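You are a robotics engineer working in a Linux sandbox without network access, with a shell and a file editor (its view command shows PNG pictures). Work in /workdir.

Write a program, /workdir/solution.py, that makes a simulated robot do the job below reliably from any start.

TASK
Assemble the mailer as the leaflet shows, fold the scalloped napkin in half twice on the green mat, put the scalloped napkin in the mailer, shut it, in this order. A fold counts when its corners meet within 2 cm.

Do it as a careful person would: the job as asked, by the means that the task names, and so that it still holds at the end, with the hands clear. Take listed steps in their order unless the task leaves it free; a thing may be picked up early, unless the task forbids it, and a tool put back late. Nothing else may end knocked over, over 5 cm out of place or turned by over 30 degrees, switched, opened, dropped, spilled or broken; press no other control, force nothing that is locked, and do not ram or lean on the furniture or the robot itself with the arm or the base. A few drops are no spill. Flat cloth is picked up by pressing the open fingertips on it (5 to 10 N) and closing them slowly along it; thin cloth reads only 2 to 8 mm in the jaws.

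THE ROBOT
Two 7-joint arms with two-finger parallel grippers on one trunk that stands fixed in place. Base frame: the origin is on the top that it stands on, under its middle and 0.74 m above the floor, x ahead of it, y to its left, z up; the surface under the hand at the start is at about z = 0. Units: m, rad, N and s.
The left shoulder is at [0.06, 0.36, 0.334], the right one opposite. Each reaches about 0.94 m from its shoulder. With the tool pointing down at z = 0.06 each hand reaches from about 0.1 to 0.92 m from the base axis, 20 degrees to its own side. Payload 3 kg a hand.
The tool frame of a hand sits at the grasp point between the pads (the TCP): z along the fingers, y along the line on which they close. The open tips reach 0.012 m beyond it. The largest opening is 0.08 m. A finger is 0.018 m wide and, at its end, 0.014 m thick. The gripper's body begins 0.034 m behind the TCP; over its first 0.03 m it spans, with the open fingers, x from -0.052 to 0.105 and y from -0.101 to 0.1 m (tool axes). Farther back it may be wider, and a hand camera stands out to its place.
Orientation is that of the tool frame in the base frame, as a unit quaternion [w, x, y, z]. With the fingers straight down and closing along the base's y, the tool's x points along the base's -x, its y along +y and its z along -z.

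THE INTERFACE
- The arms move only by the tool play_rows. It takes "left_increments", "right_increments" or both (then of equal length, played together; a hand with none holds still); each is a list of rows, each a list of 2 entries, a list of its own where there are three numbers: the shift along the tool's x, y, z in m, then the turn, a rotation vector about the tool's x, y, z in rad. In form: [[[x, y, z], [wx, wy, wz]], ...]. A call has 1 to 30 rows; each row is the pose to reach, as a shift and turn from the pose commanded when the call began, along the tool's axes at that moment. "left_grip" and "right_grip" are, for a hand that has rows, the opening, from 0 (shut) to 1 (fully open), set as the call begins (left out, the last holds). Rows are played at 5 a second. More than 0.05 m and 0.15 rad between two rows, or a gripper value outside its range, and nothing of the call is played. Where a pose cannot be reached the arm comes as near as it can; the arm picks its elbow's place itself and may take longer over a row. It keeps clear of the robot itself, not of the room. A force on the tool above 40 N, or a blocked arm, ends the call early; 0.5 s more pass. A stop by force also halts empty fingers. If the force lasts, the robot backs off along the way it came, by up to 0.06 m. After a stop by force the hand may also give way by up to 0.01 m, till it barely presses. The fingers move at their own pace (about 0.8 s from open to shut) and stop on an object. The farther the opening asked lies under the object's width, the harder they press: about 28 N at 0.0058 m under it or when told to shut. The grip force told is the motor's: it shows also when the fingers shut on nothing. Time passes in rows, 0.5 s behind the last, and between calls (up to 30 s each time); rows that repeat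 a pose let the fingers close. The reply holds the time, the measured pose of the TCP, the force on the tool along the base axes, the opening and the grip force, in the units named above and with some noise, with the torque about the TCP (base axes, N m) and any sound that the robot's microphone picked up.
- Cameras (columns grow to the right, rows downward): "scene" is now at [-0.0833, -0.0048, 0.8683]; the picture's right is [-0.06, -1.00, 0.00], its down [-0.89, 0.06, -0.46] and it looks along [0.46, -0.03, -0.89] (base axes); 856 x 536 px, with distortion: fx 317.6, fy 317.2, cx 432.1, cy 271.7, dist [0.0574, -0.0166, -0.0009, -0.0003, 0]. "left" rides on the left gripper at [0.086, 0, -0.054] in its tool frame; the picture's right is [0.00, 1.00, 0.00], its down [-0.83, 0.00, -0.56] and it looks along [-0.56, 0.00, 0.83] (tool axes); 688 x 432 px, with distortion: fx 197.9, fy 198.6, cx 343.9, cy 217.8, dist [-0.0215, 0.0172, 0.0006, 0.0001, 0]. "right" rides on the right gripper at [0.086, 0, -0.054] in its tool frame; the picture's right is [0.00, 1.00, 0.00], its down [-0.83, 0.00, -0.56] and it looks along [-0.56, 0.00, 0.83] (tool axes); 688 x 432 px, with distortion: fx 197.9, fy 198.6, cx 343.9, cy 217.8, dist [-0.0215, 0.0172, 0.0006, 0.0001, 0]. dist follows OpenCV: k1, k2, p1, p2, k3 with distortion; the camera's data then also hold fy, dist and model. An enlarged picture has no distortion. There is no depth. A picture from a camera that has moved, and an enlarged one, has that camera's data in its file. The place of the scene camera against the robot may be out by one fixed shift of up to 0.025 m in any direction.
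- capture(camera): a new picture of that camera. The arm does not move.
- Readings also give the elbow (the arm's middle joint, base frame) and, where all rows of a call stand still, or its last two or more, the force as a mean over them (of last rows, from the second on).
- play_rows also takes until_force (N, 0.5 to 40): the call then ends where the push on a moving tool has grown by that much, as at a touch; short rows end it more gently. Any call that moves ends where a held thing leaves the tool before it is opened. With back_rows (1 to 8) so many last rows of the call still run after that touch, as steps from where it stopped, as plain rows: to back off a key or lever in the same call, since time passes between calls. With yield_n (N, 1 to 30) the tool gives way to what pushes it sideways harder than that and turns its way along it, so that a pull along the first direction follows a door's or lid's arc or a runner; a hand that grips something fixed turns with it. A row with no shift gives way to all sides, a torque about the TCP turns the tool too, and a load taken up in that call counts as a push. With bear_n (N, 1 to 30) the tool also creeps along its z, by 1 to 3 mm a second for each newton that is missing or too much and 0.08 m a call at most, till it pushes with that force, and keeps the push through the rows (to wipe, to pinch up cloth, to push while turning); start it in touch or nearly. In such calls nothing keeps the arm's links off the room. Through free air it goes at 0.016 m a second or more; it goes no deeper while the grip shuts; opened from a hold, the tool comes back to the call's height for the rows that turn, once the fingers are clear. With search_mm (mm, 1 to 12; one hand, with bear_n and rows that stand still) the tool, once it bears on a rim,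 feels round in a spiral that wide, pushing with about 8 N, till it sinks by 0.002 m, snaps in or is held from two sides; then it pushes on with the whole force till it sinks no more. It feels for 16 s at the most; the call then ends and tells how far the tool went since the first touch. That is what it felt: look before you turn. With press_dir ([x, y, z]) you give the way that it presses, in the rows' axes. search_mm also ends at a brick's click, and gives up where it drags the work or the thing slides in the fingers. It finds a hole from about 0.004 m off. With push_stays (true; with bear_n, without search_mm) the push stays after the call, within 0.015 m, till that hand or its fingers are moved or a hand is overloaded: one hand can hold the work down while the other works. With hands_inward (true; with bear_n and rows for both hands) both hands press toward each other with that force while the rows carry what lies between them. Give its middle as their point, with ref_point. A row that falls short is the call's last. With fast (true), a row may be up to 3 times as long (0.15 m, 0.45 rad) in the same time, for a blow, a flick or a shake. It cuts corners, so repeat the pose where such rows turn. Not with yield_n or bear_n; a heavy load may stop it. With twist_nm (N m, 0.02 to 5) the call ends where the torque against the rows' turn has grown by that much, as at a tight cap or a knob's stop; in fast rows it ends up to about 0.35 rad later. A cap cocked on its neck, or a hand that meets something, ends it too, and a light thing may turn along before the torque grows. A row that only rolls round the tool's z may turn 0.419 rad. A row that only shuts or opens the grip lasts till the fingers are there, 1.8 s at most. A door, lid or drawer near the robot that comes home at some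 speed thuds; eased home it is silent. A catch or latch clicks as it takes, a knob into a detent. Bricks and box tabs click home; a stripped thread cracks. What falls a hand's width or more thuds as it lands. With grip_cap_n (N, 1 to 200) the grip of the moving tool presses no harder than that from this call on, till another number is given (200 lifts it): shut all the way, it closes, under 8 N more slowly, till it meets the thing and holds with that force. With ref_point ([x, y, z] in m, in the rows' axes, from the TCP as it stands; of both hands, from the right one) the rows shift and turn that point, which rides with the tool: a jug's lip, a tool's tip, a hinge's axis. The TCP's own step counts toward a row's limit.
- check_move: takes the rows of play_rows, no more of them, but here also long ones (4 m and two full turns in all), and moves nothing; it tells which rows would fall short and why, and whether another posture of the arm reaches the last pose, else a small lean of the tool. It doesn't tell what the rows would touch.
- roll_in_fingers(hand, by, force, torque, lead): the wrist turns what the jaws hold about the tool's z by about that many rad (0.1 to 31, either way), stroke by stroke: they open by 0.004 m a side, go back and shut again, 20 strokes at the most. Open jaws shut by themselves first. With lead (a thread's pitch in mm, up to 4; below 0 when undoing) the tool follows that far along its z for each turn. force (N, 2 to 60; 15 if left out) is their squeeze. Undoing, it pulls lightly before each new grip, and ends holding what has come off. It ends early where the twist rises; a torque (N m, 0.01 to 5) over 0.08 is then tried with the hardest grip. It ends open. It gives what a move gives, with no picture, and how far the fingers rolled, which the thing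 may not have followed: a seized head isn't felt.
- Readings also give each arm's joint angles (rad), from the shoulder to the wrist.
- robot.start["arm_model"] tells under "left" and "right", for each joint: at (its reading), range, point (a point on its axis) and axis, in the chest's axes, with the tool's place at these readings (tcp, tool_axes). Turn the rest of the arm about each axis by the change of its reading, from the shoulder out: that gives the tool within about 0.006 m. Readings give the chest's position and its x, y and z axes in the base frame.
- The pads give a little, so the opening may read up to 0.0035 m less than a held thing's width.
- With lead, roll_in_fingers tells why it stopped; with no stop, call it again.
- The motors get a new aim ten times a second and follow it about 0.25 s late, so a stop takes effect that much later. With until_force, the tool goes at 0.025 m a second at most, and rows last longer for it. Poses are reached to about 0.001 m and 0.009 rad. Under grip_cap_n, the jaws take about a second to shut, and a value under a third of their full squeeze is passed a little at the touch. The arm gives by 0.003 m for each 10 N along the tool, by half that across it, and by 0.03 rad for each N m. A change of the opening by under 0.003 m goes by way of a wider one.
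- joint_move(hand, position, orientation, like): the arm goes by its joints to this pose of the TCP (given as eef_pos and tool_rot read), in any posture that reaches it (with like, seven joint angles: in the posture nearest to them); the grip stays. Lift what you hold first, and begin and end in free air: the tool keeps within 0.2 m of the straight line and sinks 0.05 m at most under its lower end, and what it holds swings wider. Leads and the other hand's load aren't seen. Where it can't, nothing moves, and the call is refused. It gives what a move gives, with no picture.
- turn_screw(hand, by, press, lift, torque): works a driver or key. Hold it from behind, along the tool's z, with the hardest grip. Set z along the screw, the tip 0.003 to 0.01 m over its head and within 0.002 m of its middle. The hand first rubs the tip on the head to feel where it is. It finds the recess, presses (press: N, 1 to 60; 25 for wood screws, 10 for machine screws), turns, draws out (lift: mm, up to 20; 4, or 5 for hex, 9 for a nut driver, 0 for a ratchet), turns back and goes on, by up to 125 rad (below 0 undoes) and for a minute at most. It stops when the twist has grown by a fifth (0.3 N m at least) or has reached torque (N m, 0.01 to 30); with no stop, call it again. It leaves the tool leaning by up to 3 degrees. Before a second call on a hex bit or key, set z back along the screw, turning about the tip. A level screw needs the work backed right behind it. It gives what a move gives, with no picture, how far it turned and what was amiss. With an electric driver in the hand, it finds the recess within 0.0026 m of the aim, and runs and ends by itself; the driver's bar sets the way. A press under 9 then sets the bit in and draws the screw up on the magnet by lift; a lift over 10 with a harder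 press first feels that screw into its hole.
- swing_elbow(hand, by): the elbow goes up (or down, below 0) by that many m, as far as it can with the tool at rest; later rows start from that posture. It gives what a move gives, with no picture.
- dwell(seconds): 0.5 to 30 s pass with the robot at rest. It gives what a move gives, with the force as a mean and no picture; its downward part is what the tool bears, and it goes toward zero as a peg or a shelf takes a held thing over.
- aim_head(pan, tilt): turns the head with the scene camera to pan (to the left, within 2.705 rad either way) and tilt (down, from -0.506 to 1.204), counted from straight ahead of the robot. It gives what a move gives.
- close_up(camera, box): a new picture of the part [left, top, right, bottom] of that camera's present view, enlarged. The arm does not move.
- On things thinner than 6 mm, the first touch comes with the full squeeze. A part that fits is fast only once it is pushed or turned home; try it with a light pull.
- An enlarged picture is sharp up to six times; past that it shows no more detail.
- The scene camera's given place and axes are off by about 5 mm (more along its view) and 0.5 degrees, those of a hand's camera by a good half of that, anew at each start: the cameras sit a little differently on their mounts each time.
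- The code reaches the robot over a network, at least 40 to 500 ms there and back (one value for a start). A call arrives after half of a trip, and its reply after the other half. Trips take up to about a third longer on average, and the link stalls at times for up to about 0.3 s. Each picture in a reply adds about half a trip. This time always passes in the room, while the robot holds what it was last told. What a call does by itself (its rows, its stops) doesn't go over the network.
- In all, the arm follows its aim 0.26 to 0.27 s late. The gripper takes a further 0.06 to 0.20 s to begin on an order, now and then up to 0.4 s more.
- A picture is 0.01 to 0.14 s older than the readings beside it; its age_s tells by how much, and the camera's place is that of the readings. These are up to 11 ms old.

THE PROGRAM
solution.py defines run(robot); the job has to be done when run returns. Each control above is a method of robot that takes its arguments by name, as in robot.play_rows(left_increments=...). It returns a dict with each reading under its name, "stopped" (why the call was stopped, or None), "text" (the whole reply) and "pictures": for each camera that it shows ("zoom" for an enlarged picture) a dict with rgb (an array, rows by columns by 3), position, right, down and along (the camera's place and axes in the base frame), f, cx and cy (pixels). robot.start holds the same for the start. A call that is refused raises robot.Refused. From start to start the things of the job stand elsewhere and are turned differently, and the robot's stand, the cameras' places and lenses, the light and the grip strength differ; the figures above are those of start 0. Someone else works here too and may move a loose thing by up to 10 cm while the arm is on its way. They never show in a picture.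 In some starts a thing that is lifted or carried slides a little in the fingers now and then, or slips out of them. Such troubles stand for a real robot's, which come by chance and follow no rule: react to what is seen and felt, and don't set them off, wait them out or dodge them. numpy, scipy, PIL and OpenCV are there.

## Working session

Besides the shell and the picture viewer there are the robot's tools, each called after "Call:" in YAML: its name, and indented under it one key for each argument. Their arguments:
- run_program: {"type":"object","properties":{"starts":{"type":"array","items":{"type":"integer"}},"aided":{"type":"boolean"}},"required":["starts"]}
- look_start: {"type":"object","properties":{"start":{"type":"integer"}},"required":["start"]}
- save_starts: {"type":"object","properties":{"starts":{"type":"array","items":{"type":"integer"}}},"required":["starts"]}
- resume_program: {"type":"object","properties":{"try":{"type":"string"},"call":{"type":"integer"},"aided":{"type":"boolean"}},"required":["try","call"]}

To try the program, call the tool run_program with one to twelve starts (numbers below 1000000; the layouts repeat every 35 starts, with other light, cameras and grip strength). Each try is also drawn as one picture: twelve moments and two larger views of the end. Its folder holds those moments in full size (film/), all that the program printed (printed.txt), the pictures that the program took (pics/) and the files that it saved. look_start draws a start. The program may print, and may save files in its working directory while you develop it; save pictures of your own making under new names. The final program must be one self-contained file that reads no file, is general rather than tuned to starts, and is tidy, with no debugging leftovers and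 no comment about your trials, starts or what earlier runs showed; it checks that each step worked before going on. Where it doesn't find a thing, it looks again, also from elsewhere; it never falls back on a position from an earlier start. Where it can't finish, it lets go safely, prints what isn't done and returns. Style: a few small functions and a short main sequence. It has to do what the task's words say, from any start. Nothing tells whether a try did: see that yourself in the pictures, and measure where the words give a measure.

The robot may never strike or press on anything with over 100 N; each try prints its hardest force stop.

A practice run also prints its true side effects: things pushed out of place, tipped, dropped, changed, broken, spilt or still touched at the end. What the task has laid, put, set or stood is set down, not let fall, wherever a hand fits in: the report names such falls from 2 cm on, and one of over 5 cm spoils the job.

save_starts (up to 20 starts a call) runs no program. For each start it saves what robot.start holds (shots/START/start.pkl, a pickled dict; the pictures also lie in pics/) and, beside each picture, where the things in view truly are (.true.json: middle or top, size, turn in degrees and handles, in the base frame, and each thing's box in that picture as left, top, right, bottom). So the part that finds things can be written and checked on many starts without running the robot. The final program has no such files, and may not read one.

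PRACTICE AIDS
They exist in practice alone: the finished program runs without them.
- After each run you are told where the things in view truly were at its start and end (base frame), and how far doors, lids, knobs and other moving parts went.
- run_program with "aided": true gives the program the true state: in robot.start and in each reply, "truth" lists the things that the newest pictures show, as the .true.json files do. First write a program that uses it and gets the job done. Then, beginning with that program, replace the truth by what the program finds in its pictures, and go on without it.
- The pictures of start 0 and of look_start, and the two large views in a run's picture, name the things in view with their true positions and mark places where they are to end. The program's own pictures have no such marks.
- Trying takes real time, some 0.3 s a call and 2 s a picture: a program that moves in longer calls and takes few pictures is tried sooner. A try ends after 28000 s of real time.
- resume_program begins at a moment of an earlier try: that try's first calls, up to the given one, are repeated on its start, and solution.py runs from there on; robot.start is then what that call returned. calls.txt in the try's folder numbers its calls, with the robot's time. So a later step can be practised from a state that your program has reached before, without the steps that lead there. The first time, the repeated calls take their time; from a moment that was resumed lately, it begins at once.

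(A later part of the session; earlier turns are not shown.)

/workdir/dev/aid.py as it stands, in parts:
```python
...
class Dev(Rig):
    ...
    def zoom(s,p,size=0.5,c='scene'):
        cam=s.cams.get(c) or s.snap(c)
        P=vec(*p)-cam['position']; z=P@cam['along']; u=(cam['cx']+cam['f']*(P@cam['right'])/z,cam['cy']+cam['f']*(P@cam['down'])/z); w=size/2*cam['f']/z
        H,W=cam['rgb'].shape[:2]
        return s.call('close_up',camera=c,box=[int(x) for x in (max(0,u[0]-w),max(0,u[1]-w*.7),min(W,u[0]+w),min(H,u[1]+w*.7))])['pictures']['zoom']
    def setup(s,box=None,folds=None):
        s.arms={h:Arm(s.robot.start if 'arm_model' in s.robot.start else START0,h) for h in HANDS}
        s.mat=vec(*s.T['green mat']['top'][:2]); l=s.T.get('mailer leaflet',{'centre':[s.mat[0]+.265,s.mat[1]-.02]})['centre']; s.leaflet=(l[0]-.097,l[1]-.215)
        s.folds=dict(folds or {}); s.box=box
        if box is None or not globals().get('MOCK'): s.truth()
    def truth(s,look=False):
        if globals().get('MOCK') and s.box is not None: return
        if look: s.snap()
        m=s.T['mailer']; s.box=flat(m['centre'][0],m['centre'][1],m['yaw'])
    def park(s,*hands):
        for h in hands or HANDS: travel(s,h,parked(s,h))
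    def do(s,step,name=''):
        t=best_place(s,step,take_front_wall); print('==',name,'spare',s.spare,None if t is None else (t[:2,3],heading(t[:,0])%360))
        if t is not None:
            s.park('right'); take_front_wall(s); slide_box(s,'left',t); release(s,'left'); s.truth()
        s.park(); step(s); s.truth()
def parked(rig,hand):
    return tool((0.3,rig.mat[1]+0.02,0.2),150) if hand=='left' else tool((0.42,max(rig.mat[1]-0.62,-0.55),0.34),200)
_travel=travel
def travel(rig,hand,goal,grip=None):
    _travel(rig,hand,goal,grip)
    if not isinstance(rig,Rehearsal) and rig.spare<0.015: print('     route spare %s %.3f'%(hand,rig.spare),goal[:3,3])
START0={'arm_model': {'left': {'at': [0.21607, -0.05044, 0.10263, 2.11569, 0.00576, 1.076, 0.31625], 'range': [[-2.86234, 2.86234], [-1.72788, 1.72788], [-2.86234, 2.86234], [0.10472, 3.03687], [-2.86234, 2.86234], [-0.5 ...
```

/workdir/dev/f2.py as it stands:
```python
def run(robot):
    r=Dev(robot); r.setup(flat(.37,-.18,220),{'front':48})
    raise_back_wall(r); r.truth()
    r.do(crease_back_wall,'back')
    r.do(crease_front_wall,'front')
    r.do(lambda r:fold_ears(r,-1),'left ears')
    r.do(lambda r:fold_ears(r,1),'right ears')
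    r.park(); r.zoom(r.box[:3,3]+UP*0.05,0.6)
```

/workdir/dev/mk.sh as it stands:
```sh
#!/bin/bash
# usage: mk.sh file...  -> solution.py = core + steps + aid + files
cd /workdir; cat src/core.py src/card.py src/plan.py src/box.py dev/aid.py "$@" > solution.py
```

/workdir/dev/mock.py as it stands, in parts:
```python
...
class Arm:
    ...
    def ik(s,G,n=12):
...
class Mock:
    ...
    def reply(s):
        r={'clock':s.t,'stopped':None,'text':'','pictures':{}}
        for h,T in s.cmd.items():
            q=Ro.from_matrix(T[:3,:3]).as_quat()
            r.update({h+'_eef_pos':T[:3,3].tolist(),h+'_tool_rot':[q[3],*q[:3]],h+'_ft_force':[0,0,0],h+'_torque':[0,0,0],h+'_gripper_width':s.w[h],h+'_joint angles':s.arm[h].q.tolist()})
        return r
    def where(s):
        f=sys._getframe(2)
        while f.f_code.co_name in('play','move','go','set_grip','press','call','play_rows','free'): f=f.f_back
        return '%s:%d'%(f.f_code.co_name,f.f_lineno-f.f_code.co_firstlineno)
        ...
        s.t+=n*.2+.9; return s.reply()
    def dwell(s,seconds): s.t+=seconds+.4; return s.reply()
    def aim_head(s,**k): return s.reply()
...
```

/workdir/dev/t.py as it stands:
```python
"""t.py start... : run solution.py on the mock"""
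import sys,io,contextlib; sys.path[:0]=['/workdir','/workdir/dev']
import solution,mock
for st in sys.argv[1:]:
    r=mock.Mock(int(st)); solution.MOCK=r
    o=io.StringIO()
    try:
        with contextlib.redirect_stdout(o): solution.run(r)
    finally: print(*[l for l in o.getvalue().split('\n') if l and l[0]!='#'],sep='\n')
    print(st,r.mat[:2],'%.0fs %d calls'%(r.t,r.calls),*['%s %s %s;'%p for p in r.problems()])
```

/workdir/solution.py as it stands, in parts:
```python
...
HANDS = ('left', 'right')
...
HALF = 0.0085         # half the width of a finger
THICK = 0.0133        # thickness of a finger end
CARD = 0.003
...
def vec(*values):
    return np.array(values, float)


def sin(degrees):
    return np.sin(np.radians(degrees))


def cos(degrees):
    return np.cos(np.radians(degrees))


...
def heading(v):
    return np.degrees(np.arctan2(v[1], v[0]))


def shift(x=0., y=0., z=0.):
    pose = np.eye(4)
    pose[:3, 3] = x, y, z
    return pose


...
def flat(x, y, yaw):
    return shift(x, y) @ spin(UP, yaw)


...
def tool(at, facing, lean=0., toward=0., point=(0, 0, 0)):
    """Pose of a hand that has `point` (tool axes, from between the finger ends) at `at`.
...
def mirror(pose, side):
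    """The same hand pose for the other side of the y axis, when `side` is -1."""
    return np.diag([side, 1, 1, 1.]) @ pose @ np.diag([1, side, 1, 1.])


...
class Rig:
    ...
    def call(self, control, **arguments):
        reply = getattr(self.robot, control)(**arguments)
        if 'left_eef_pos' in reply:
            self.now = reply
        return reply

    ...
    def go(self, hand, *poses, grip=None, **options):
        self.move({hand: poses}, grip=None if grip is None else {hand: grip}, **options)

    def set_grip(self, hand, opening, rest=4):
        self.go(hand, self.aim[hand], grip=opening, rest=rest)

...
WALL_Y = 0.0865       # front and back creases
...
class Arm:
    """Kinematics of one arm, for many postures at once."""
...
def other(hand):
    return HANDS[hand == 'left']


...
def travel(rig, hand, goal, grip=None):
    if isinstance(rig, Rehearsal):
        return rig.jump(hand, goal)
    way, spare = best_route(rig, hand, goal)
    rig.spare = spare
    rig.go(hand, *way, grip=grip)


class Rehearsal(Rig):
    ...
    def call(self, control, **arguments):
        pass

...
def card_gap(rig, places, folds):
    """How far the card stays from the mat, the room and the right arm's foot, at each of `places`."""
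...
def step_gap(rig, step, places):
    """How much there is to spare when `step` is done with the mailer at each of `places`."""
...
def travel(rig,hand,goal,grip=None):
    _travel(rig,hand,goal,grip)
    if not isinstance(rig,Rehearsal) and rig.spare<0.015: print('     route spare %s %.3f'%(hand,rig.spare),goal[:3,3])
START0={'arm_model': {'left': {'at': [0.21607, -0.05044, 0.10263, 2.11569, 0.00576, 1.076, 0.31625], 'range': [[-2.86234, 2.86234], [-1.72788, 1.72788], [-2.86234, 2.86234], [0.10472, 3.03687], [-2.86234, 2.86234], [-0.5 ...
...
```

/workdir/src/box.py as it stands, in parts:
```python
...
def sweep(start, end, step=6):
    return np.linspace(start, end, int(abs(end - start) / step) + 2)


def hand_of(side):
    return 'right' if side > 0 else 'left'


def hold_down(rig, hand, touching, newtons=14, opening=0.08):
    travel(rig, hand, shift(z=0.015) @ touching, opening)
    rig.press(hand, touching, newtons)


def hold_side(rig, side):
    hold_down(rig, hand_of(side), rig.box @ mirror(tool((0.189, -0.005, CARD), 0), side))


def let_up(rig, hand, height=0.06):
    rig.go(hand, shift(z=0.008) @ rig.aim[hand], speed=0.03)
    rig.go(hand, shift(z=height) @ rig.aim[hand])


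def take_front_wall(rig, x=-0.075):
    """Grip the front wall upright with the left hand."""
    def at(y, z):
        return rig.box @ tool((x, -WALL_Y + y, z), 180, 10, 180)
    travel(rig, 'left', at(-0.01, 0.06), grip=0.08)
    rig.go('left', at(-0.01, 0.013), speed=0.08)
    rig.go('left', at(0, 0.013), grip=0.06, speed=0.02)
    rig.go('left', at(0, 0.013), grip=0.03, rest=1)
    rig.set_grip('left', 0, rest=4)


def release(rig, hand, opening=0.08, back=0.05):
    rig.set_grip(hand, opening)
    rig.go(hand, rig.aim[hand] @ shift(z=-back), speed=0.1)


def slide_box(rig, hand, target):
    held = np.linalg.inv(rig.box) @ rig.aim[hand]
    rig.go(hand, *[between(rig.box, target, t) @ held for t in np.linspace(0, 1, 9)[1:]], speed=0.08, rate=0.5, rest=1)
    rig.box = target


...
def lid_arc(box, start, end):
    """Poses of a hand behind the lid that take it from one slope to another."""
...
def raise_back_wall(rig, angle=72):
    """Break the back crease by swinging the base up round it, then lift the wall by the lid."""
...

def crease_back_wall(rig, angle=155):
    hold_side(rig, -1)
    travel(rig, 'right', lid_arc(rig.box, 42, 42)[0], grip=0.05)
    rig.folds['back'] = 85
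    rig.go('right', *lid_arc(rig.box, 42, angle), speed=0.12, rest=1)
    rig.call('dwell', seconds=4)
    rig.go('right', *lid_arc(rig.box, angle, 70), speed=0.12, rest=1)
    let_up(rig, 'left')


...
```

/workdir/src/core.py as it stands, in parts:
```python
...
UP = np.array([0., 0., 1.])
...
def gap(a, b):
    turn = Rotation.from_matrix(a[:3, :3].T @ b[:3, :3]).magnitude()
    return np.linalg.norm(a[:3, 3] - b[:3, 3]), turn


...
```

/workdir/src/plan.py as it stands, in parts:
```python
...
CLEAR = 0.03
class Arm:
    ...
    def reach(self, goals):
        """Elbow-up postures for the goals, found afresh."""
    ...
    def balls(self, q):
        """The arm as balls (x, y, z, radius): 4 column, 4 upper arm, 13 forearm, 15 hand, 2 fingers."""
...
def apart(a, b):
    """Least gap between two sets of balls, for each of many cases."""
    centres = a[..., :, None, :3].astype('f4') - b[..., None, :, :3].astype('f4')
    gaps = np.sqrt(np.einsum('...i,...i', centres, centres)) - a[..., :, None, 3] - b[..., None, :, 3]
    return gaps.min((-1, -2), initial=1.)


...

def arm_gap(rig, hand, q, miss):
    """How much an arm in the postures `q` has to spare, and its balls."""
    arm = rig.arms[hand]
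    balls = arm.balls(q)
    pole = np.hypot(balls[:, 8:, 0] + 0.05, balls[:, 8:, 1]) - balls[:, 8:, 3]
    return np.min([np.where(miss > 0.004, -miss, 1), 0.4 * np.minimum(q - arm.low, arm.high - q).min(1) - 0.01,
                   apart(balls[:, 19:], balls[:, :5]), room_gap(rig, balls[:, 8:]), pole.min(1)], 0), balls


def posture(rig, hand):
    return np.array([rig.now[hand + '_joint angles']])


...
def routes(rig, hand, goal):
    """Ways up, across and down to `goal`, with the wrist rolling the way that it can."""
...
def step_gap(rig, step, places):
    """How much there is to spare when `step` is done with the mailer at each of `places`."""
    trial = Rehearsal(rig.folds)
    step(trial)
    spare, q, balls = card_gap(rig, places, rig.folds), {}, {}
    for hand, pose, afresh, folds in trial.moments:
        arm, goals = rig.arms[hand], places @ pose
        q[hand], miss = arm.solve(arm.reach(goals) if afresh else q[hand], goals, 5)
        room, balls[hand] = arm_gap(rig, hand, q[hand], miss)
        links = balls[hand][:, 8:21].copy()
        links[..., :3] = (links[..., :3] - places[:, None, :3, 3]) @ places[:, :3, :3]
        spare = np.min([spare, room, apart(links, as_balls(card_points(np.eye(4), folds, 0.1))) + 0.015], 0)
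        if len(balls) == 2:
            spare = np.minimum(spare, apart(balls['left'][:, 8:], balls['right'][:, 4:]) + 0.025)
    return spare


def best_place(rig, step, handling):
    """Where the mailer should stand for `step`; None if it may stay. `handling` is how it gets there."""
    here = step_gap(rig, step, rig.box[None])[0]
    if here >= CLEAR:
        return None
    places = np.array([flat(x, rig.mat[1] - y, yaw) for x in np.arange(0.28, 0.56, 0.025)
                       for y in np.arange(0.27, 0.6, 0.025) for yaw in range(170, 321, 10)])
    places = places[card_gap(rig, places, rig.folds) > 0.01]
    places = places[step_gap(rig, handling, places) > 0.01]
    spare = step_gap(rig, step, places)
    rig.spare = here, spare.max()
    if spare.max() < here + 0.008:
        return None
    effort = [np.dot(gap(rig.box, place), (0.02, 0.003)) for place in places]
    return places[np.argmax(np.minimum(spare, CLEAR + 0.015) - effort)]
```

View /workdir/start0/pics/000_scene.png

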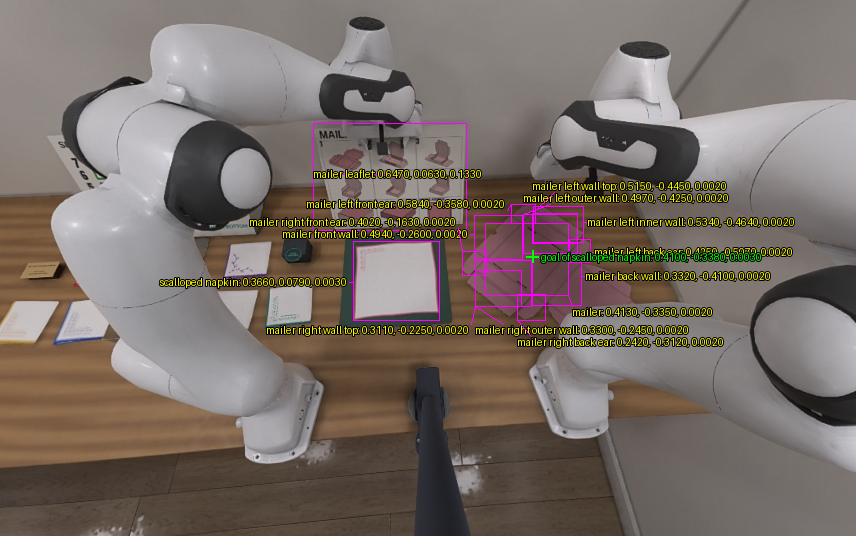

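```bash
cd /workdir; cat shots/12/pics/000_scene.true.json | python3 -c "
import json,sys
d=json.load(sys.stdin)
for t in d['things']: print(json.dumps(t)[:420])
print([k for k in d])
"; ls pics runs; cat dev/lib.py | sed -n 60,104p
```

```text
{"name": "mailer", "centre": [0.408, -0.252, 0.002], "size": [0.196, 0.173, 0.003], "yaw": 174.0, "tilt": 0, "foot_top_z": [0.0, 0.003], "box": [461, 225, 532, 287]}
{"name": "scalloped napkin", "centre": [0.366, 0.179, 0.003], "corners": [[0.237, 0.301, 0.004], [0.243, 0.056, 0.004], [0.49, 0.061, 0.004], [0.484, 0.305, 0.004]], "top_z": 0.004, "own_corners": [[0.237, 0.301, 0.004], [0.243, 0.056, 0.004], [0.49, 0.061, 0.004], [0.484, 0.305, 0.004]], "lies_open": 1.0, "box": [285, 240, 386, 336]}
{"name": "green mat", "top": [0.37, 0.18, 0.003], "size": [0.316, 0.316], "yaw": -90.0}
{"name": "mailer inside", "top": [0.408, -0.256, 0.003], "size": [0.152, 0.146], "yaw": 174.0}
{"name": "mailer leaflet", "centre": [0.639, 0.206, 0.133], "size": [0.42, 0.193, 0.265], "yaw": -88.0, "tilt": 0, "foot_top_z": [0.0, 0.265], "box": [206, 103, 402, 238]}
{"name": "mailer left outer wall", "centre": [0.53, -0.265, 0.002], "moves": "turns", "axis": [-0.11, -0.99, 0.0], "pivot": [0.506, -0.263, 0.002], "now": 0.0, "shut_open": [90.0, 0.0], "box": [461, 211, 523, 225]}
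{"name": "mailer back wall", "centre": [0.396, -0.362, 0.002], "moves": "turns", "axis": [-0.99, 0.11, 0.0], "pivot": [0.399, -0.338, 0.002], "now": -0.0, "shut_open": [90.0, 0.0], "box": [523, 225, 550, 286]}
{"name": "mailer left wall top", "centre": [0.557, -0.269, 0.002], "moves": "turns", "axis": [-0.11, -0.99, 0.0], "pivot": [0.554, -0.268, 0.002], "now": 0.0, "shut_open": [90.0, 0.0], "box": [462, 210, 520, 211]}
{"name": "mailer front wall", "centre": [0.421, -0.142, 0.002], "moves": "turns", "axis": [0.99, -0.11, 0.0], "pivot": [0.418, -0.166, 0.002], "now": 0.0, "shut_open": [90.0, 0.0], "box": [446, 226, 465, 286]}
{"name": "mailer left back ear", "centre": [0.529, -0.375, 0.002], "handles": [[0.565, -0.375, 0.002]], "moves": "turns", "axis": [-0.11, -0.99, 0.0], "pivot": [0.49, -0.373, 0.002], "now": 0.0, "shut_open": [90.0, 0.0], "box": [520, 202, 539, 226]}
{"name": "mailer left inner wall", "centre": [0.584, -0.271, 0.002], "handles": [[0.6, -0.273, 0.002]], "moves": "turns", "axis": [-0.11, -0.99, 0.0], "pivot": [0.561, -0.269, 0.002], "now": 0.0, "shut_open": [90.0, 0.0], "box": [462, 196, 520, 210]}
{"name": "mailer left front ear", "centre": [0.553, -0.158, 0.002], "handles": [[0.588, -0.166, 0.002]], "moves": "turns", "axis": [-0.11, -0.99, 0.0], "pivot": [0.515, -0.152, 0.002], "now": -0.0, "shut_open": [90.0, 0.0], "box": [446, 203, 461, 226]}
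{"name": "mailer right outer wall", "centre": [0.287, -0.238, 0.002], "moves": "turns", "axis": [0.11, 0.99, 0.0], "pivot": [0.311, -0.241, 0.002], "now": 0.0, "shut_open": [90.0, 0.0], "box": [465, 287, 534, 304]}
{"name": "mailer right wall top", "centre": [0.259, -0.235, 0.002], "moves": "turns", "axis": [0.11, 0.99, 0.0], "pivot": [0.263, -0.236, 0.002], "now": 0.0, "shut_open": [90.0, 0.0], "box": [467, 303, 533, 306]}
{"name": "mailer right back ear", "centre": [0.263, -0.346, 0.002], "handles": [[0.228, -0.338, 0.002]], "moves": "turns", "axis": [0.11, 0.99, 0.0], "pivot": [0.302, -0.352, 0.002], "now": 0.0, "shut_open": [90.0, 0.0], "box": [532, 285, 551, 315]}
{"name": "mailer right front ear", "centre": [0.287, -0.128, 0.002], "handles": [[0.252, -0.129, 0.002]], "moves": "turns", "axis": [0.11, 0.99, 0.0], "pivot": [0.326, -0.131, 0.002], "now": -0.0, "shut_open": [90.0, 0.0], "box": [447, 285, 465, 315]}
['time_s', 'things']
pics:

runs:
003_start13
004_start13
005_start12
006_start12
007_start12
008_start12
009_start12
010_start11
011_start12
012_start12
013_start12
014_start12
015_start12
016_start12
017_start12
018_start12
019_start12
020_start8
021_start12
022_start12
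023_start12
024_start12
025_start12
026_start12
027_start12
028_start12
029_start12
030_start12
031_start12
032_start12
033_start12
034_start12
035_start12
            for h in rows:
                if odd: s.sync(h)
                else: s.cmd[h]=rows[h][a:a+30][-1]
            extra=[l for l in r['text'].split('\n') if not l.startswith(('clock','left','right','chest','head','stops so far'))]
            if extra: print('   #%d'%s.n,' | '.join(extra).replace('the force on the tool changed by as much as was asked; the commanded pose now lies on the row\'s line, as far along as the tool got','touch')[:200])
            if r['stopped']: break
        return r
    def go(s,h,p,R=None,**k): return s.move(**{h:(p,R)},**k)
    def grip(s,h,w,hold=3,**k): return s.move(**{h:s.cmd[h]},grip=w,hold=hold,**k)
    def press(s,h,p,R=None,f=8,over=0.02):
        "closed tips down onto p (the surface), keeping a push of f"
        p=np.array(p,float)
        s.go(h,p+V(0,0,0.0125+over),R)
        s.go(h,p+V(0,0,0.0125+0.003),R,step=0.01,hold=1)
        s.go(h,p+V(0,0,0.0125-0.0003*f),step=0.002,hold=2)
    def cap(s,c='scene'): return s.call('capture',camera=c)['pictures'][c]
    def zoom(s,p,size=0.4,c='scene',cam=None):
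        cam=cam or s.r.start['pictures'][c]
        u=project(cam,p)[0]; w=size/2*cam['f']/((np.array(p)-cam['position'])@cam['along'])
        H,W=cam['rgb'].shape[:2]
        b=[max(0,u[0]-w),max(0,u[1]-w*.7),min(W,u[0]+w),min(H,u[1]+w*.7)]
        return s.call('close_up',camera=c,box=[int(x) for x in b])['pictures']['zoom']
    def frame(s):
        m=s.T['mailer']; c=np.array(m['centre'],float); c[2]=0
        return c,Rz(rad(m['yaw']))
    def show(s,tag='',hands=('left','right')):
        m=s.T.get('mailer',{})
        a=' '.join('%s%s=%.1f'%('' if 'mailer '+k in s.seen else '~',v,s.T['mailer '+k]['now']) for k,v in SHORT.items() if 'mailer '+k in s.T and abs(s.T['mailer '+k]['now'])>=.5)
        print('#%d %.1fs'%(s.n,s.last['clock']),tag,'|M','%d,%d'%tuple(np.round(np.array(m.get('centre',[0,0]))[:2]*1000)),int(m.get('yaw',0)),m.get('tilt'),a,'|',' '.join('%s p%s F%s w%.1f'%(h[0],np.round(s.pose(h)[0]*1000,1),s.force(h),1000*s.last[h+'_gripper_width']) for h in hands))
def project(cam,P):
    P=np.atleast_2d(P)-np.array(cam['position']); z=P@np.array(cam['along'])
    x=P@np.array(cam['right'])/z; y=P@np.array(cam['down'])/z
    if 'dist' in cam:
        k1,k2,p1,p2,k3=cam['dist']; r=x*x+y*y; g=1+r*(k1+r*(k2+r*k3))
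        x,y=x*g+2*p1*x*y+p2*(r+2*x*x),y*g+p1*(r+2*y*y)+2*p2*x*y
    return np.c_[cam['cx']+cam['f']*x,cam['cy']+cam.get('fy',cam['f'])*y]
def loadpic(path):
    import json
    c=json.load(open(path[:-4]+'.json')); c={k:(np.array(v) if isinstance(v,list) else v) for k,v in c.items()}
    c['rgb']=cv2.imread(path)[:,:,::-1].copy(); return c
def ortho(cam,o,ex,ey,xr,yr,res):
    xs=np.arange(xr[0],xr[1],res); ys=np.arange(yr[1],yr[0],-res); X,Y=np.meshgrid(xs,ys)
    P=np.array(o)+X.reshape(-1,1)*ex+Y.reshape(-1,1)*ey
    u=project(cam,P).astype(np.float32).reshape(*X.shape,2)
    return cv2.remap(cam['rgb'],u[...,0],u[...,1],cv2.INTER_CUBIC)
```

```bash
cd /workdir; dev/mk.sh dev/f2.py; time python3 dev/t.py 12; cat runs/035_start12/calls.txt | tail -42 | cut -c1-150
```

```text
== back spare (np.float64(-0.007649682610535551), np.float64(0.04568199771642686)) (array([ 0.38, -0.29]), np.float64(230.0))
== front spare (np.float64(-0.06344146788009455), np.float64(0.07482892298409215)) (array([ 0.455, -0.29 ]), np.float64(250.0))
     route spare left -0.027 [ 0.3238 -0.2103  0.0307]
== left ears spare (np.float64(0.010685992767866803), np.float64(0.03714964967726348)) (array([ 0.43, -0.29]), np.float64(260.0))
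     route spare left -0.009 [ 0.3907 -0.1845  0.0722]
     route spare left 0.006 [0.3    0.2    0.2124]
     route spare left 0.005 [ 0.3352 -0.1222  0.0343]
     route spare left -0.012 [ 0.5773 -0.1619  0.0335]
== right ears spare (np.float64(0.013760272562503811), np.float64(0.0215)) None
     route spare left 0.013 [0.3    0.2    0.2124]
     route spare right -0.048 [ 0.2836 -0.4153  0.0343]
     route spare right -0.074 [ 0.5246 -0.4607  0.0335]
12 [0.37 0.18] 302s 98 calls travel:5 r reach -0.057; travel:5 r joint4 0.02; travel:5 r rightwall -0.072; travel:5 l pole -0.058; take_front_wall:5 l pole -0.025; take_front_wall:6 l pole -0.024; take_front_wall:7 l pole -0.023; take_front_wall:8 l pole -0.025; release:1 l pole -0.045; release:2 l pole -0.044; slide_box:2 l pole -0.044; hold_down:2 l pole 0.015; let_up:1 l pole 0.013; let_up:2 l pole 0.007; crease_front_wall:8 l pole -0.05; crease_front_wall:10 l pole -0.048; fold_ear:13 l leaflet 0.019; fold_ear:13 l pole -0.047; fold_ear:13 arms bulge/bulge -0.016; fold_ear:15 l pole -0.04; fold_ear:15 arms bulge/bulge -0.014; fold_ear:16 l pole -0.04; fold_ear:13 r reach -0.009; fold_ear:13 r rightwall -0.081; fold_ear:15 r reach -0.009; fold_ear:15 r rightwall -0.081; fold_ear:16 r rightwall -0.062; fold_ear:13 r joint6 0.02; fold_ear:13 r joint1 0.02; fold_ear:15 r joint1 0.02; fold_ear:15 r joint6 0.02;
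23 47.1 s dwell
24 49.2 s play_rows
25 51.8 s play_rows
26 55.6 s play_rows
27 57.1 s play_rows
28 58.7 s play_rows
29 60.5 s play_rows
30 62.8 s play_rows
31 67.1 s play_rows
32 70.1 s play_rows
33 71.8 s play_rows
34 72.2 s capture
35 72.8 s close_up
36 79.5 s play_rows
37 80.7 s play_rows
38 83.0 s play_rows
39 84.8 s play_rows
40 86.3 s play_rows
41 87.9 s play_rows
42 89.6 s play_rows
43 92.0 s play_rows
44 93.9 s play_rows
45 96.0 s play_rows
46 98.3 s play_rows
47 100.1 s play_rows
48 104.0 s dwell
49 106.4 s play_rows
50 107.7 s play_rows
51 110.2 s play_rows
52 113.2 s play_rows
53 113.7 s close_up
54 116.6 s play_rows
55 119.2 s play_rows
56 120.7 s play_rows
57 123.1 s play_rows
58 124.3 s play_rows
59 126.6 s play_rows
60 128.9 s play_rows
61 135.3 s play_rows
62 140.2 s dwell
63 145.0 s play_rows
64 145.6 s close_up
real	0m18.369s
user	0m17.808s
sys	0m0.676s
```

```bash
cd /workdir
python3 - <<'EOF'
import re
s=open('src/box.py').read()
s=s.replace('''def hand_of(side):
    return 'right' if side > 0 else 'left'


''','')
s=s.replace('''def hold_side(rig, side):
    hold_down(rig, hand_of(side), rig.box @ mirror(tool((0.189, -0.005, CARD), 0), side))
''','''def hold_side(rig, hand, side, facing=0):
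    hold_down(rig, hand, rig.box @ mirror(tool((0.189, -0.005, CARD), facing), side))
''')
a=s.index('def take_front_wall'); b=s.index('def release')
s=s[:a]+'''def take_front_wall(rig, hand='left', side=-1, x=0.075, lean=10):
    """Grip the front wall upright, near its end on `side`."""
    def at(y, z):
        return rig.box @ mirror(tool((x, -WALL_Y + y, z), 0, lean, 0), side)
    low = 0.003 + 0.001 * lean
    travel(rig, hand, at(-0.01, 0.06), grip=0.08)
    rig.go(hand, at(-0.01, low), speed=0.08)
    rig.go(hand, at(0, low), grip=0.06, speed=0.02)
    rig.go(hand, at(0, low), grip=0.03, rest=1)
    rig.set_grip(hand, 0, rest=4)


'''+s[b:]
a=s.index('def crease_back_wall')
s=s[:a]+'''def crease_back_wall(rig, hand, side, facing, angle=145):
    hold_side(rig, other(hand), side, facing)
    travel(rig, hand, lid_arc(rig.box, 42, 42)[0], grip=0.05)
    rig.folds['back'] = 80
    rig.go(hand, *lid_arc(rig.box, 42, angle), speed=0.12, rest=1)
    rig.call('dwell', seconds=4)
    rig.go(hand, *lid_arc(rig.box, angle, 65), speed=0.12, rest=1)
    let_up(rig, other(hand))


def crease_front_wall(rig, hand, side, facing, angle=138):
    def pusher(y, z):
        return rig.box @ tool((-0.03 * side, y, z), -90, 10, -90, (-HALF, 0, 0))

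    def on_wall(t, r):
        return pusher(-WALL_Y - r * cos(t) - 0.0015 * sin(t), 0.0015 + r * sin(t) - 0.0015 * cos(t))
    hold_side(rig, other(hand), side, facing)
    travel(rig, hand, pusher(-0.14, 0.02), grip=0)
    rig.go(hand, *[on_wall(t, 0.046 - t * 0.00008) for t in sweep(36, angle)], speed=0.03, rest=2)
    rig.call('dwell', seconds=4)
    rig.go(hand, *[on_wall(t, 0.04) for t in sweep(angle, 60, 15)], pusher(-0.13, 0.04), speed=0.05)
    rig.folds['front'] = 80
    let_up(rig, other(hand))


def fold_ear(rig, hand, side, end, angle=145):
    """Fold an ear of the front (`end` -1) or back (1) wall far enough that it stays square."""
    def pusher(t, clear=0.):
        way, normal = vec(cos(t), -end * sin(t), 0), vec(sin(t), end * cos(t), 0)
        facing = -min(max(t, 0), 80) if end > 0 else 0
        pose = tool((0, 0, 0), facing, 16 if end > 0 else 5, facing)
        corners = [pose[:3, :3] @ (x, y * (THICK + 0.2 * z), -z) for x in (-HALF, HALF) for y in (-1, 1)
                   for z in (0, 0.018)]
        stand_off = CARD / 2 + clear - min(corner @ normal for corner in corners)
        at = vec(0.095, end * (WALL_Y + 0.004), 0.022) + 0.058 * way + stand_off * normal
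        return rig.box @ mirror(shift(*at) @ pose, side)
    travel(rig, hand, pusher(-5, 0.012), grip=0)
    rig.go(hand, *[pusher(t) for t in sweep(0, angle, 10)], speed=0.05, rest=1)
    rig.call('dwell', seconds=4)
    rig.go(hand, *[pusher(t) for t in sweep(angle, 70, 10)], speed=0.07)
    rig.go(hand, shift(z=0.06) @ rig.aim[hand])
    rig.folds['back ear' if end > 0 else 'front ear', side] = 85


def fold_ears(rig, hand, side, facing):
    hold_side(rig, other(hand), -side, facing)
    fold_ear(rig, hand, side, -1)
    fold_ear(rig, hand, side, 1)
    let_up(rig, other(hand))


def close_side(rig, hand, side, facing):
    """Stand a side wall up, roll its inner wall over the ears and pinch the tabs home."""
    def pusher(x, z, lean, finger, up=0.):
        """The point `finger` across from the hand's middle and `up` from the finger ends is at (x, z)."""
        pose = tool((x, -0.04, z), facing, lean, 0, (0, -finger * np.sign(facing) * -1, -up))
        return rig.box @ mirror(pose, side)

    def at_edge(t, up, lean):
        return pusher(0.098 + 0.1 * cos(t), 0.0015 + 0.1 * sin(t), lean, -THICK - 0.2 * up, up)
    holder = other(hand)
    take_front_wall(rig, holder, -side, 0.065, 15)
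    held = rig.aim[holder]
    travel(rig, hand, rig.box @ shift(0.02 * side) @ np.linalg.inv(rig.box) @ at_edge(20, 0.025, 20), grip=0)
    rig.go(holder, shift(z=0.045) @ held, speed=0.06)
    rig.go(hand, at_edge(20, 0.025, 20), speed=0.02)
    rig.go(holder, shift(z=-0.005) @ held, speed=0.03)
    rig.go(hand, *[at_edge(t, np.interp(t, (20, 60), (0.025, 0.012)), 20) for t in sweep(20, 90)], speed=0.04)
    rig.go(hand, *[pusher(0.098 - 0.04 * sin(t), 0.05 + 0.04 * cos(t), 12, -THICK) for t in sweep(0, 90, 10)], speed=0.03)
    rig.go(hand, pusher(0.085, 0.02, 0, 0), speed=0.03)
    rig.folds.update({(name, side): 90 for name in ('outer', 'top', 'inner')})
'''
open('src/box.py','w').write(s)
EOF
cat > dev/explore.py <<'EOF'
import sys,itertools,functools,time; sys.path[:0]=['/workdir','/workdir/dev']
from solution import *
class R: pass
def rig_for(mat):
    r=R(); r.arms={h:Arm(START0,h) for h in HANDS}; r.mat=vec(*mat); r.leaflet=(mat[0]+.168,mat[1]-.22); return r
def table(step,variants,folds,mats=((.32,.03),(.32,.28),(.37,.28),(.37,.13))):
    for mat in mats:
        r=rig_for(mat); r.folds=folds
        places=np.array([flat(x,mat[1]-y,yaw) for x in np.arange(.28,.56,.045) for y in np.arange(.3,.62,.05) for yaw in range(0,360,20)])
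        places=places[card_gap(r,places,folds)>.01]
        out=[]
        for v in variants:
            sp=step_gap(r,lambda rig:step(rig,*v),places); i=sp.argmax()
            yaws=sorted({int(round(heading(p[:,0])))%360 for p in places[sp>.03]})
            out.append((sp[i],'%s %.0f (%.2f,%.2f,%d) %s'%(v,1000*sp[i],places[i][0,3],places[i][1,3]-mat[1],round(heading(places[i][:,0]))%360,yaws)))
        print(mat); [print('   ',o[1]) for o in sorted(out,reverse=True)[:3]]
if __name__=='__main__':
    P=itertools.product
    F={'front':80,'back':80}; E=dict(F); E.update({(e,s):85 for e in('front ear','back ear') for s in(1,-1)})
    for name in sys.argv[1:]:
        print('==',name)
        if name=='back': table(crease_back_wall,list(P(HANDS,(1,-1),(0,180))),{'front':48,'back':55})
        if name=='front': table(crease_front_wall,list(P(HANDS,(1,-1),(0,180))),{'front':48,'back':80})
        if name=='lears': table(fold_ears,list(P(HANDS,(-1,),(0,180))),F)
        if name=='rears': table(fold_ears,list(P(HANDS,(1,),(0,180))),F)
        if name=='lside': table(close_side,list(P(HANDS,(-1,),(90,-90))),E)
        if name=='rside': table(close_side,list(P(HANDS,(1,),(90,-90))),E)
EOF
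dev/mk.sh dev/f2.py; (python3 dev/explore.py back lears lside > /tmp/o1 &  python3 dev/explore.py front rears rside > /tmp/o2; wait); cat /tmp/o1 /tmp/o2 | cut -c1-130
```

```text
== back
(0.32, 0.03)
    ('right', 1, 180) 31 (0.46,-0.40,160) [140, 160]
    ('right', 1, 0) 31 (0.46,-0.40,160) [140, 160]
    ('right', -1, 180) 31 (0.37,-0.45,220) [220]
(0.32, 0.28)
    ('right', -1, 180) 40 (0.28,-0.45,320) [220, 300, 320, 340]
    ('right', -1, 0) 40 (0.28,-0.45,320) [220, 300, 320, 340]
    ('right', 1, 180) 31 (0.41,-0.40,200) [200]
(0.37, 0.28)
    ('right', -1, 180) 52 (0.28,-0.40,320) [220, 240, 260, 280, 300, 320, 340]
    ('right', -1, 0) 52 (0.28,-0.40,320) [220, 240, 260, 280, 300, 320, 340]
    ('right', 1, 0) 31 (0.41,-0.45,220) [200, 220]
(0.37, 0.13)
    ('right', -1, 180) 41 (0.41,-0.45,220) [220, 240, 260, 280, 300, 320]
    ('right', -1, 0) 38 (0.41,-0.45,220) [220, 240, 260, 280, 300, 320]
    ('right', 1, 180) 31 (0.41,-0.40,200) [180, 200]
== lears
(0.32, 0.03)
    ('left', -1, 180) 46 (0.37,-0.50,280) [260, 280]
    ('left', -1, 0) 24 (0.33,-0.50,260) []
    ('right', -1, 180) 2 (0.37,-0.40,100) []
(0.32, 0.28)
    ('left', -1, 180) 37 (0.33,-0.40,300) [300, 320, 340]
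    ('left', -1, 0) 37 (0.33,-0.40,300) [300, 320]
    ('right', -1, 180) 15 (0.41,-0.30,340) []
(0.37, 0.28)
    ('left', -1, 180) 37 (0.33,-0.40,300) [280, 300, 320, 340]
    ('left', -1, 0) 37 (0.33,-0.40,300) [300, 320, 340]
    ('right', -1, 180) 15 (0.41,-0.30,340) []
(0.37, 0.13)
    ('left', -1, 180) 49 (0.41,-0.50,280) [260, 280, 300, 320]
    ('left', -1, 0) 45 (0.46,-0.50,320) [300, 320]
    ('right', -1, 180) 2 (0.46,-0.30,120) []
== lside
(0.32, 0.03)
    ('right', -1, 90) 32 (0.33,-0.40,100) [100, 120]
    ('left', -1, 90) 30 (0.41,-0.40,280) []
    ('left', -1, -90) 30 (0.41,-0.40,280) []
(0.32, 0.28)
    ('right', -1, 90) 33 (0.33,-0.50,140) [100, 120, 140, 160, 180]
    ('left', -1, -90) 32 (0.50,-0.45,280) [280]
    ('left', -1, 90) 28 (0.50,-0.45,300) []
(0.37, 0.28)
    ('left', -1, -90) 41 (0.55,-0.45,280) [260, 280, 300]
    ('right', -1, 90) 34 (0.33,-0.40,160) [100, 120, 140, 160, 180]
    ('left', -1, 90) 33 (0.50,-0.40,300) [260, 280, 300]
(0.37, 0.13)
    ('right', -1, 90) 35 (0.37,-0.40,140) [100, 120, 140, 160]
    ('left', -1, 90) 30 (0.41,-0.50,280) []
    ('left', -1, -90) 30 (0.41,-0.50,280) []
== front
(0.32, 0.03)
    ('right', -1, 0) 63 (0.41,-0.40,320) [0, 260, 280, 300, 320, 340]
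    ('right', -1, 180) 59 (0.46,-0.50,300) [0, 260, 280, 300, 320, 340]
    ('right', 1, 180) 57 (0.37,-0.50,80) [80, 100, 120, 140]
(0.32, 0.28)
    ('right', 1, 0) 69 (0.33,-0.45,120) [80, 100, 120, 140, 160, 180]
    ('right', 1, 180) 59 (0.33,-0.40,100) [80, 100, 120, 140, 160, 180]
    ('right', -1, 180) 58 (0.37,-0.50,320) [0, 220, 240, 300, 320, 340]
(0.37, 0.28)
    ('right', 1, 0) 78 (0.37,-0.45,100) [80, 100, 120, 140, 160, 180]
    ('left', 1, 0) 63 (0.41,-0.40,280) [180, 240, 260, 280, 300]
    ('right', 1, 180) 59 (0.33,-0.40,100) [80, 100, 120, 140, 160, 180]
(0.37, 0.13)
    ('right', -1, 0) 74 (0.41,-0.45,300) [0, 260, 280, 300, 320, 340]
    ('right', 1, 0) 63 (0.37,-0.40,100) [80, 100, 120, 140, 160]
    ('right', 1, 180) 59 (0.37,-0.50,80) [80, 100, 120, 140, 160]
== rears
(0.32, 0.03)
    ('left', 1, 180) 28 (0.41,-0.40,160) []
    ('left', 1, 0) 24 (0.41,-0.35,140) []
    ('right', 1, 180) 7 (0.41,-0.50,240) []
(0.32, 0.28)
    ('left', 1, 180) 38 (0.41,-0.50,180) [180, 200]
    ('left', 1, 0) 35 (0.37,-0.45,200) [200]
    ('right', 1, 180) 24 (0.41,-0.40,280) []
(0.37, 0.28)
    ('left', 1, 0) 40 (0.41,-0.45,200) [180, 200]
    ('left', 1, 180) 40 (0.41,-0.45,200) [160, 180, 200]
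    ('right', 1, 180) 29 (0.46,-0.40,280) []
(0.37, 0.13)
    ('left', 1, 180) 44 (0.46,-0.40,180) [140, 160, 180]
    ('left', 1, 0) 39 (0.41,-0.40,180) [140, 180]
    ('right', 1, 180) 21 (0.46,-0.30,280) []
== rside
(0.32, 0.03)
    ('right', 1, 90) 38 (0.46,-0.45,240) [240, 320]
    ('right', 1, -90) 37 (0.46,-0.45,240) [240, 320]
    ('left', 1, 90) 30 (0.33,-0.40,100) [100]
(0.32, 0.28)
    ('right', 1, -90) 38 (0.37,-0.40,300) [280, 300, 320]
    ('left', 1, 90) 35 (0.33,-0.55,100) [100]
    ('left', 1, -90) 35 (0.33,-0.55,100) [100]
(0.37, 0.28)
    ('right', 1, -90) 38 (0.37,-0.40,300) [280, 300, 320]
    ('left', 1, 90) 35 (0.33,-0.55,100) [100]
    ('left', 1, -90) 35 (0.33,-0.55,100) [100]
(0.37, 0.13)
    ('right', 1, -90) 38 (0.46,-0.40,280) [220, 240, 280, 320]
    ('left', 1, 90) 35 (0.33,-0.40,100) [100]
    ('left', 1, -90) 35 (0.33,-0.40,100) [100]
```

```bash
cd /workdir; python3 - <<'EOF'
s=open('src/plan.py').read()
a=s.index('def best_place')
s=s[:a]+'''def best_place(rig, ways, handling):
    """Which of the `ways` of doing a step has most room, and where the mailer should stand for it.

    The place is None if it may stay; `handling` is how it gets there.
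    """
    here = [step_gap(rig, way, rig.box[None])[0] for way in ways]
    rig.spare = max(here),
    if max(here) < CLEAR:
        places = np.array([flat(x, rig.mat[1] - y, yaw) for x in np.arange(0.28, 0.56, 0.025)
                           for y in np.arange(0.3, 0.58, 0.025) for yaw in range(160, 321, 10)])
        places = places[card_gap(rig, places, rig.folds) > 0.01]
        places = places[step_gap(rig, handling, places) > 0.01]
        spare = np.array([step_gap(rig, way, places) for way in ways])
        rig.spare += spare.max(),
        if spare.max() > max(here) + 0.008:
            effort = [np.dot(gap(rig.box, place), (0.02, 0.003)) for place in places]
            way, place = np.unravel_index(np.argmax(np.minimum(spare, CLEAR + 0.015) - effort), spare.shape)
            return ways[way], places[place]
    return ways[np.argmax(here)], None
'''
open('src/plan.py','w').write(s)
s=open('dev/aid.py').read()
a=s.index('    def park'); b=s.index('_travel=travel')
s=s[:a]+'''    def park(s,*hands):
        for h in hands or HANDS:
            P=parked(s,h)
            if gap(P,s.aim[h])[0]>.005: travel(s,h,P)
            q=s.arms[h].reach(P[None])[0]; d=abs(q-posture(s,h)[0]).max()
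            if d>.15:
                s.call('joint_move',hand=h,position=P[:3,3].tolist(),orientation=np.roll(Rotation.from_matrix(P[:3,:3]).as_quat(),1).tolist(),like=q.tolist()); s.aim[h]=s.pose(h)
                print('     reset',h,'%.2f -> %.2f'%(d,abs(q-posture(s,h)[0]).max()),'%.0fs'%s.now['clock'])
    def do(s,step,*variants):
        ways=[functools.partial(step,hand=h,side=sd,facing=f) for h,sd,f in variants]
        way,t=best_place(s,ways,take_front_wall); print('==',step.__name__,way.keywords,'spare',np.array(s.spare),None if t is None else (t[:2,3],round(heading(t[:,0])%360)))
        if t is not None:
            s.park('right'); take_front_wall(s); slide_box(s,'left',t); release(s,'left'); s.truth()
        s.park(); way(s); s.truth()
def parked(rig,hand):
    return tool((0.33,rig.mat[1]+0.05,0.2),150) if hand=='left' else tool((0.42,max(rig.mat[1]-0.6,-0.45),0.34),190)
import functools
'''+s[b:]
open('dev/aid.py','w').write(s)
s=open('dev/mock.py').read()
s=s.replace("    def dwell(s","""    def joint_move(s,hand,position,orientation,like):
        s.arm[hand].q=np.array(like); T=np.eye(4); T[:3,3]=position; T[:3,:3]=Ro.from_quat(np.roll(orientation,-1)).as_matrix(); s.cmd[hand]=T; s.arm[hand].ik(T); s.t+=3; return s.reply()
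    def dwell(s""")
open('dev/mock.py','w').write(s)
EOF
cat > dev/f2.py <<'EOF'
def run(robot):
    r=Dev(robot); r.setup(flat(.378,-.187,219),{'front':48})
    raise_back_wall(r); r.truth()
    r.do(crease_back_wall,('right',-1,0),('right',-1,180),('right',1,0))
    r.do(crease_front_wall,('left',1,0),('left',1,180),('left',-1,0),('right',-1,0))
    r.do(fold_ears,('left',1,0),('left',1,180))
    r.do(fold_ears,('left',-1,0),('left',-1,180))
    r.park(); r.zoom(r.box[:3,3]+UP*0.05,0.6)
EOF
dev/mk.sh dev/f2.py; time python3 dev/t.py 12
```

```text
== crease_back_wall {'hand': 'right', 'side': -1, 'facing': 180} spare [0.032] None
     reset left 0.73 -> 0.00 62s
     reset right 0.44 -> 0.00 70s
== crease_front_wall {'hand': 'left', 'side': 1, 'facing': 180} spare [-0.0039  0.0787] (array([ 0.43 , -0.245]), 220)
     reset left 0.94 -> 0.00 131s
     route spare right -0.074 [ 0.282  -0.3627  0.0304]
== fold_ears {'hand': 'left', 'side': 1, 'facing': 180} spare [-0.1653  0.0502] (array([ 0.43 , -0.245]), 190)
     route spare right -0.210 [ 0.42   -0.42    0.3524]
     reset right 2.18 -> 0.00 173s
     reset left 0.94 -> 0.00 197s
     route spare left -0.018 [ 0.3009 -0.3966  0.0339]
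== fold_ears {'hand': 'left', 'side': -1, 'facing': 0} spare [-0.1715  0.0558] (array([ 0.43 , -0.295]), 260)
     reset left 0.81 -> 0.00 274s
     reset left 0.97 -> 0.00 331s
     reset right 0.28 -> 0.00 338s
12 [0.37 0.18] 338s 96 calls travel:5 r reach -0.259; travel:5 r joint4 0.02; travel:5 r rightwall -0.056; travel:5 r pole -0.042; travel:5 arms bulge/base -0.027; hold_down:2 r rightwall -0.001; crease_back_wall:4 arms bulge/body 0.016; crease_back_wall:6 arms bulge/body 0.016; let_up:1 r rightwall 0.018; let_up:2 r reach -0.229; let_up:2 r joint4 0.02; let_up:2 r joint1 0.02; travel:5 r joint1 0.02; fold_ear:12 arms bulge/base -0.021; fold_ear:14 arms wrist/bulge -0.012;
real	0m17.992s
user	0m17.614s
sys	0m0.576s
```

```bash
cd /workdir; python3 - <<'EOF'
s=open('src/plan.py').read()
s=s.replace("def arm_gap(rig, hand, q, miss):","def arm_gap(rig, hand, q):")
s=s.replace("np.min([np.where(miss > 0.004, -miss, 1), 0.4 * np.minimum(q - arm.low, arm.high - q).min(1) - 0.01,\n                   apart(balls[:, 19:], balls[:, :5]), room_gap","np.min([0.4 * np.minimum(q - arm.low, arm.high - q).min(1) - 0.01, apart(balls[:, 19:], balls[:, :5]),\n                   room_gap")
s=s.replace("+ t * routes[:, leg + 1], 0)","+ t * routes[:, leg + 1])")
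s=s.replace("arm_gap(rig, hand, q[hand], miss)\n","arm_gap(rig, hand, q[hand])\n        room = np.where(miss > 0.004, -miss, room)\n")
open('src/plan.py','w').write(s)
EOF
dev/mk.sh dev/f2.py; time python3 dev/t.py 12
```

```text
== crease_back_wall {'hand': 'right', 'side': -1, 'facing': 180} spare [0.032] None
== crease_front_wall {'hand': 'left', 'side': 1, 'facing': 180} spare [-0.0039  0.0787] (array([ 0.43 , -0.245]), 220)
== fold_ears {'hand': 'left', 'side': 1, 'facing': 180} spare [-0.1653  0.0502] (array([ 0.43 , -0.245]), 190)
     route spare left -0.018 [ 0.3009 -0.3966  0.0339]
== fold_ears {'hand': 'left', 'side': -1, 'facing': 0} spare [-0.1654  0.0561] (array([ 0.43 , -0.295]), 260)
12 [0.37 0.18] 341s 134 calls travel:9 arms bulge/base -0.03; travel:10 arms bulge/base -0.027; travel:10 l joint4 0.048; travel:7 r reach -0.016; crease_back_wall:4 arms bulge/body -0.001; crease_back_wall:6 arms bulge/body -0.001; travel:7 r joint5 0.02; fold_ear:12 arms bulge/base -0.026; fold_ear:14 arms wrist/fore -0.006;
real	0m20.525s
user	0m20.004s
sys	0m0.716s
```

```bash
cd /workdir; python3 - <<'EOF'
s=open('src/plan.py').read()
s=s.replace("""            spare = np.minimum(spare, apart(balls['left'][:, 8:], balls['right'][:, 4:]) + 0.025)""","""            spare = np.minimum(spare, apart(balls['left'][:, 8:], balls['right']) + 0.015)""")
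open('src/plan.py','w').write(s)
EOF
dev/mk.sh dev/f2.py; time python3 dev/t.py 12; SR=-0.06 python3 dev/explore.py rears | cut -c1-110 | grep -v "'left', 1, 0"
```

```text
== crease_back_wall {'hand': 'right', 'side': -1, 'facing': 180} spare [0.022  0.0498] (array([ 0.38, -0.27]), 230)
== crease_front_wall {'hand': 'left', 'side': 1, 'facing': 180} spare [-0.0014  0.07  ] (array([ 0.43 , -0.245]), 230)
     route spare right 0.007 [ 0.3047 -0.3866  0.0304]
     route spare left 0.014 [ 0.334  -0.1253  0.0307]
== fold_ears {'hand': 'left', 'side': 1, 'facing': 180} spare [-0.1099  0.0338] (array([ 0.43, -0.17]), 180)
     route spare right -0.002 [ 0.42   -0.42    0.3524]
     route spare left 0.013 [ 0.2765 -0.2969  0.0339]
== fold_ears {'hand': 'left', 'side': -1, 'facing': 0} spare [-0.0727  0.0561] (array([ 0.43 , -0.295]), 260)
12 [0.37 0.18] 351s 142 calls travel:9 r pole -0.011; travel:9 arms wrist/upper 0.003; travel:10 r joint4 0.023; travel:10 r pole -0.038; travel:10 arms wrist/bulge 0.017; travel:9 l leaflet 0.015; travel:10 l joint4 0.048; take_front_wall:6 l leaflet 0.017; take_front_wall:7 l leaflet 0.017; take_front_wall:8 l leaflet 0.017; take_front_wall:9 l leaflet 0.017; release:1 l leaflet 0.017; slide_box:2 l leaflet 0.017; crease_back_wall:4 arms bulge/body 0.017; crease_back_wall:6 arms bulge/body 0.017; let_up:1 arms wrist/bulge 0.009; crease_front_wall:8 arms wrist/bulge -0.01; crease_front_wall:10 arms wrist/bulge -0.01; let_up:2 r reach -0.017; let_up:2 r joint4 0.02; let_up:2 r pole 0.018; fold_ear:12 arms wrist/bulge -0.014; fold_ear:14 arms wrist/bulge -0.014;
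== rears
(0.32, 0.03)
    ('left', 1, 180) 20 (0.33,-0.30,120) []
    ('right', 1, 180) 3 (0.37,-0.50,280) []
(0.32, 0.28)
    ('left', 1, 180) 33 (0.37,-0.35,180) [160, 180]
    ('right', 1, 180) 21 (0.41,-0.30,280) []
(0.37, 0.28)
    ('left', 1, 180) 36 (0.46,-0.50,160) [160, 180]
    ('right', 1, 180) 22 (0.41,-0.30,260) []
(0.37, 0.13)
    ('left', 1, 180) 36 (0.46,-0.35,160) [140, 160]
    ('right', 1, 180) 11 (0.50,-0.45,240) []
real	0m27.527s
user	0m26.740s
sys	0m0.970s
```

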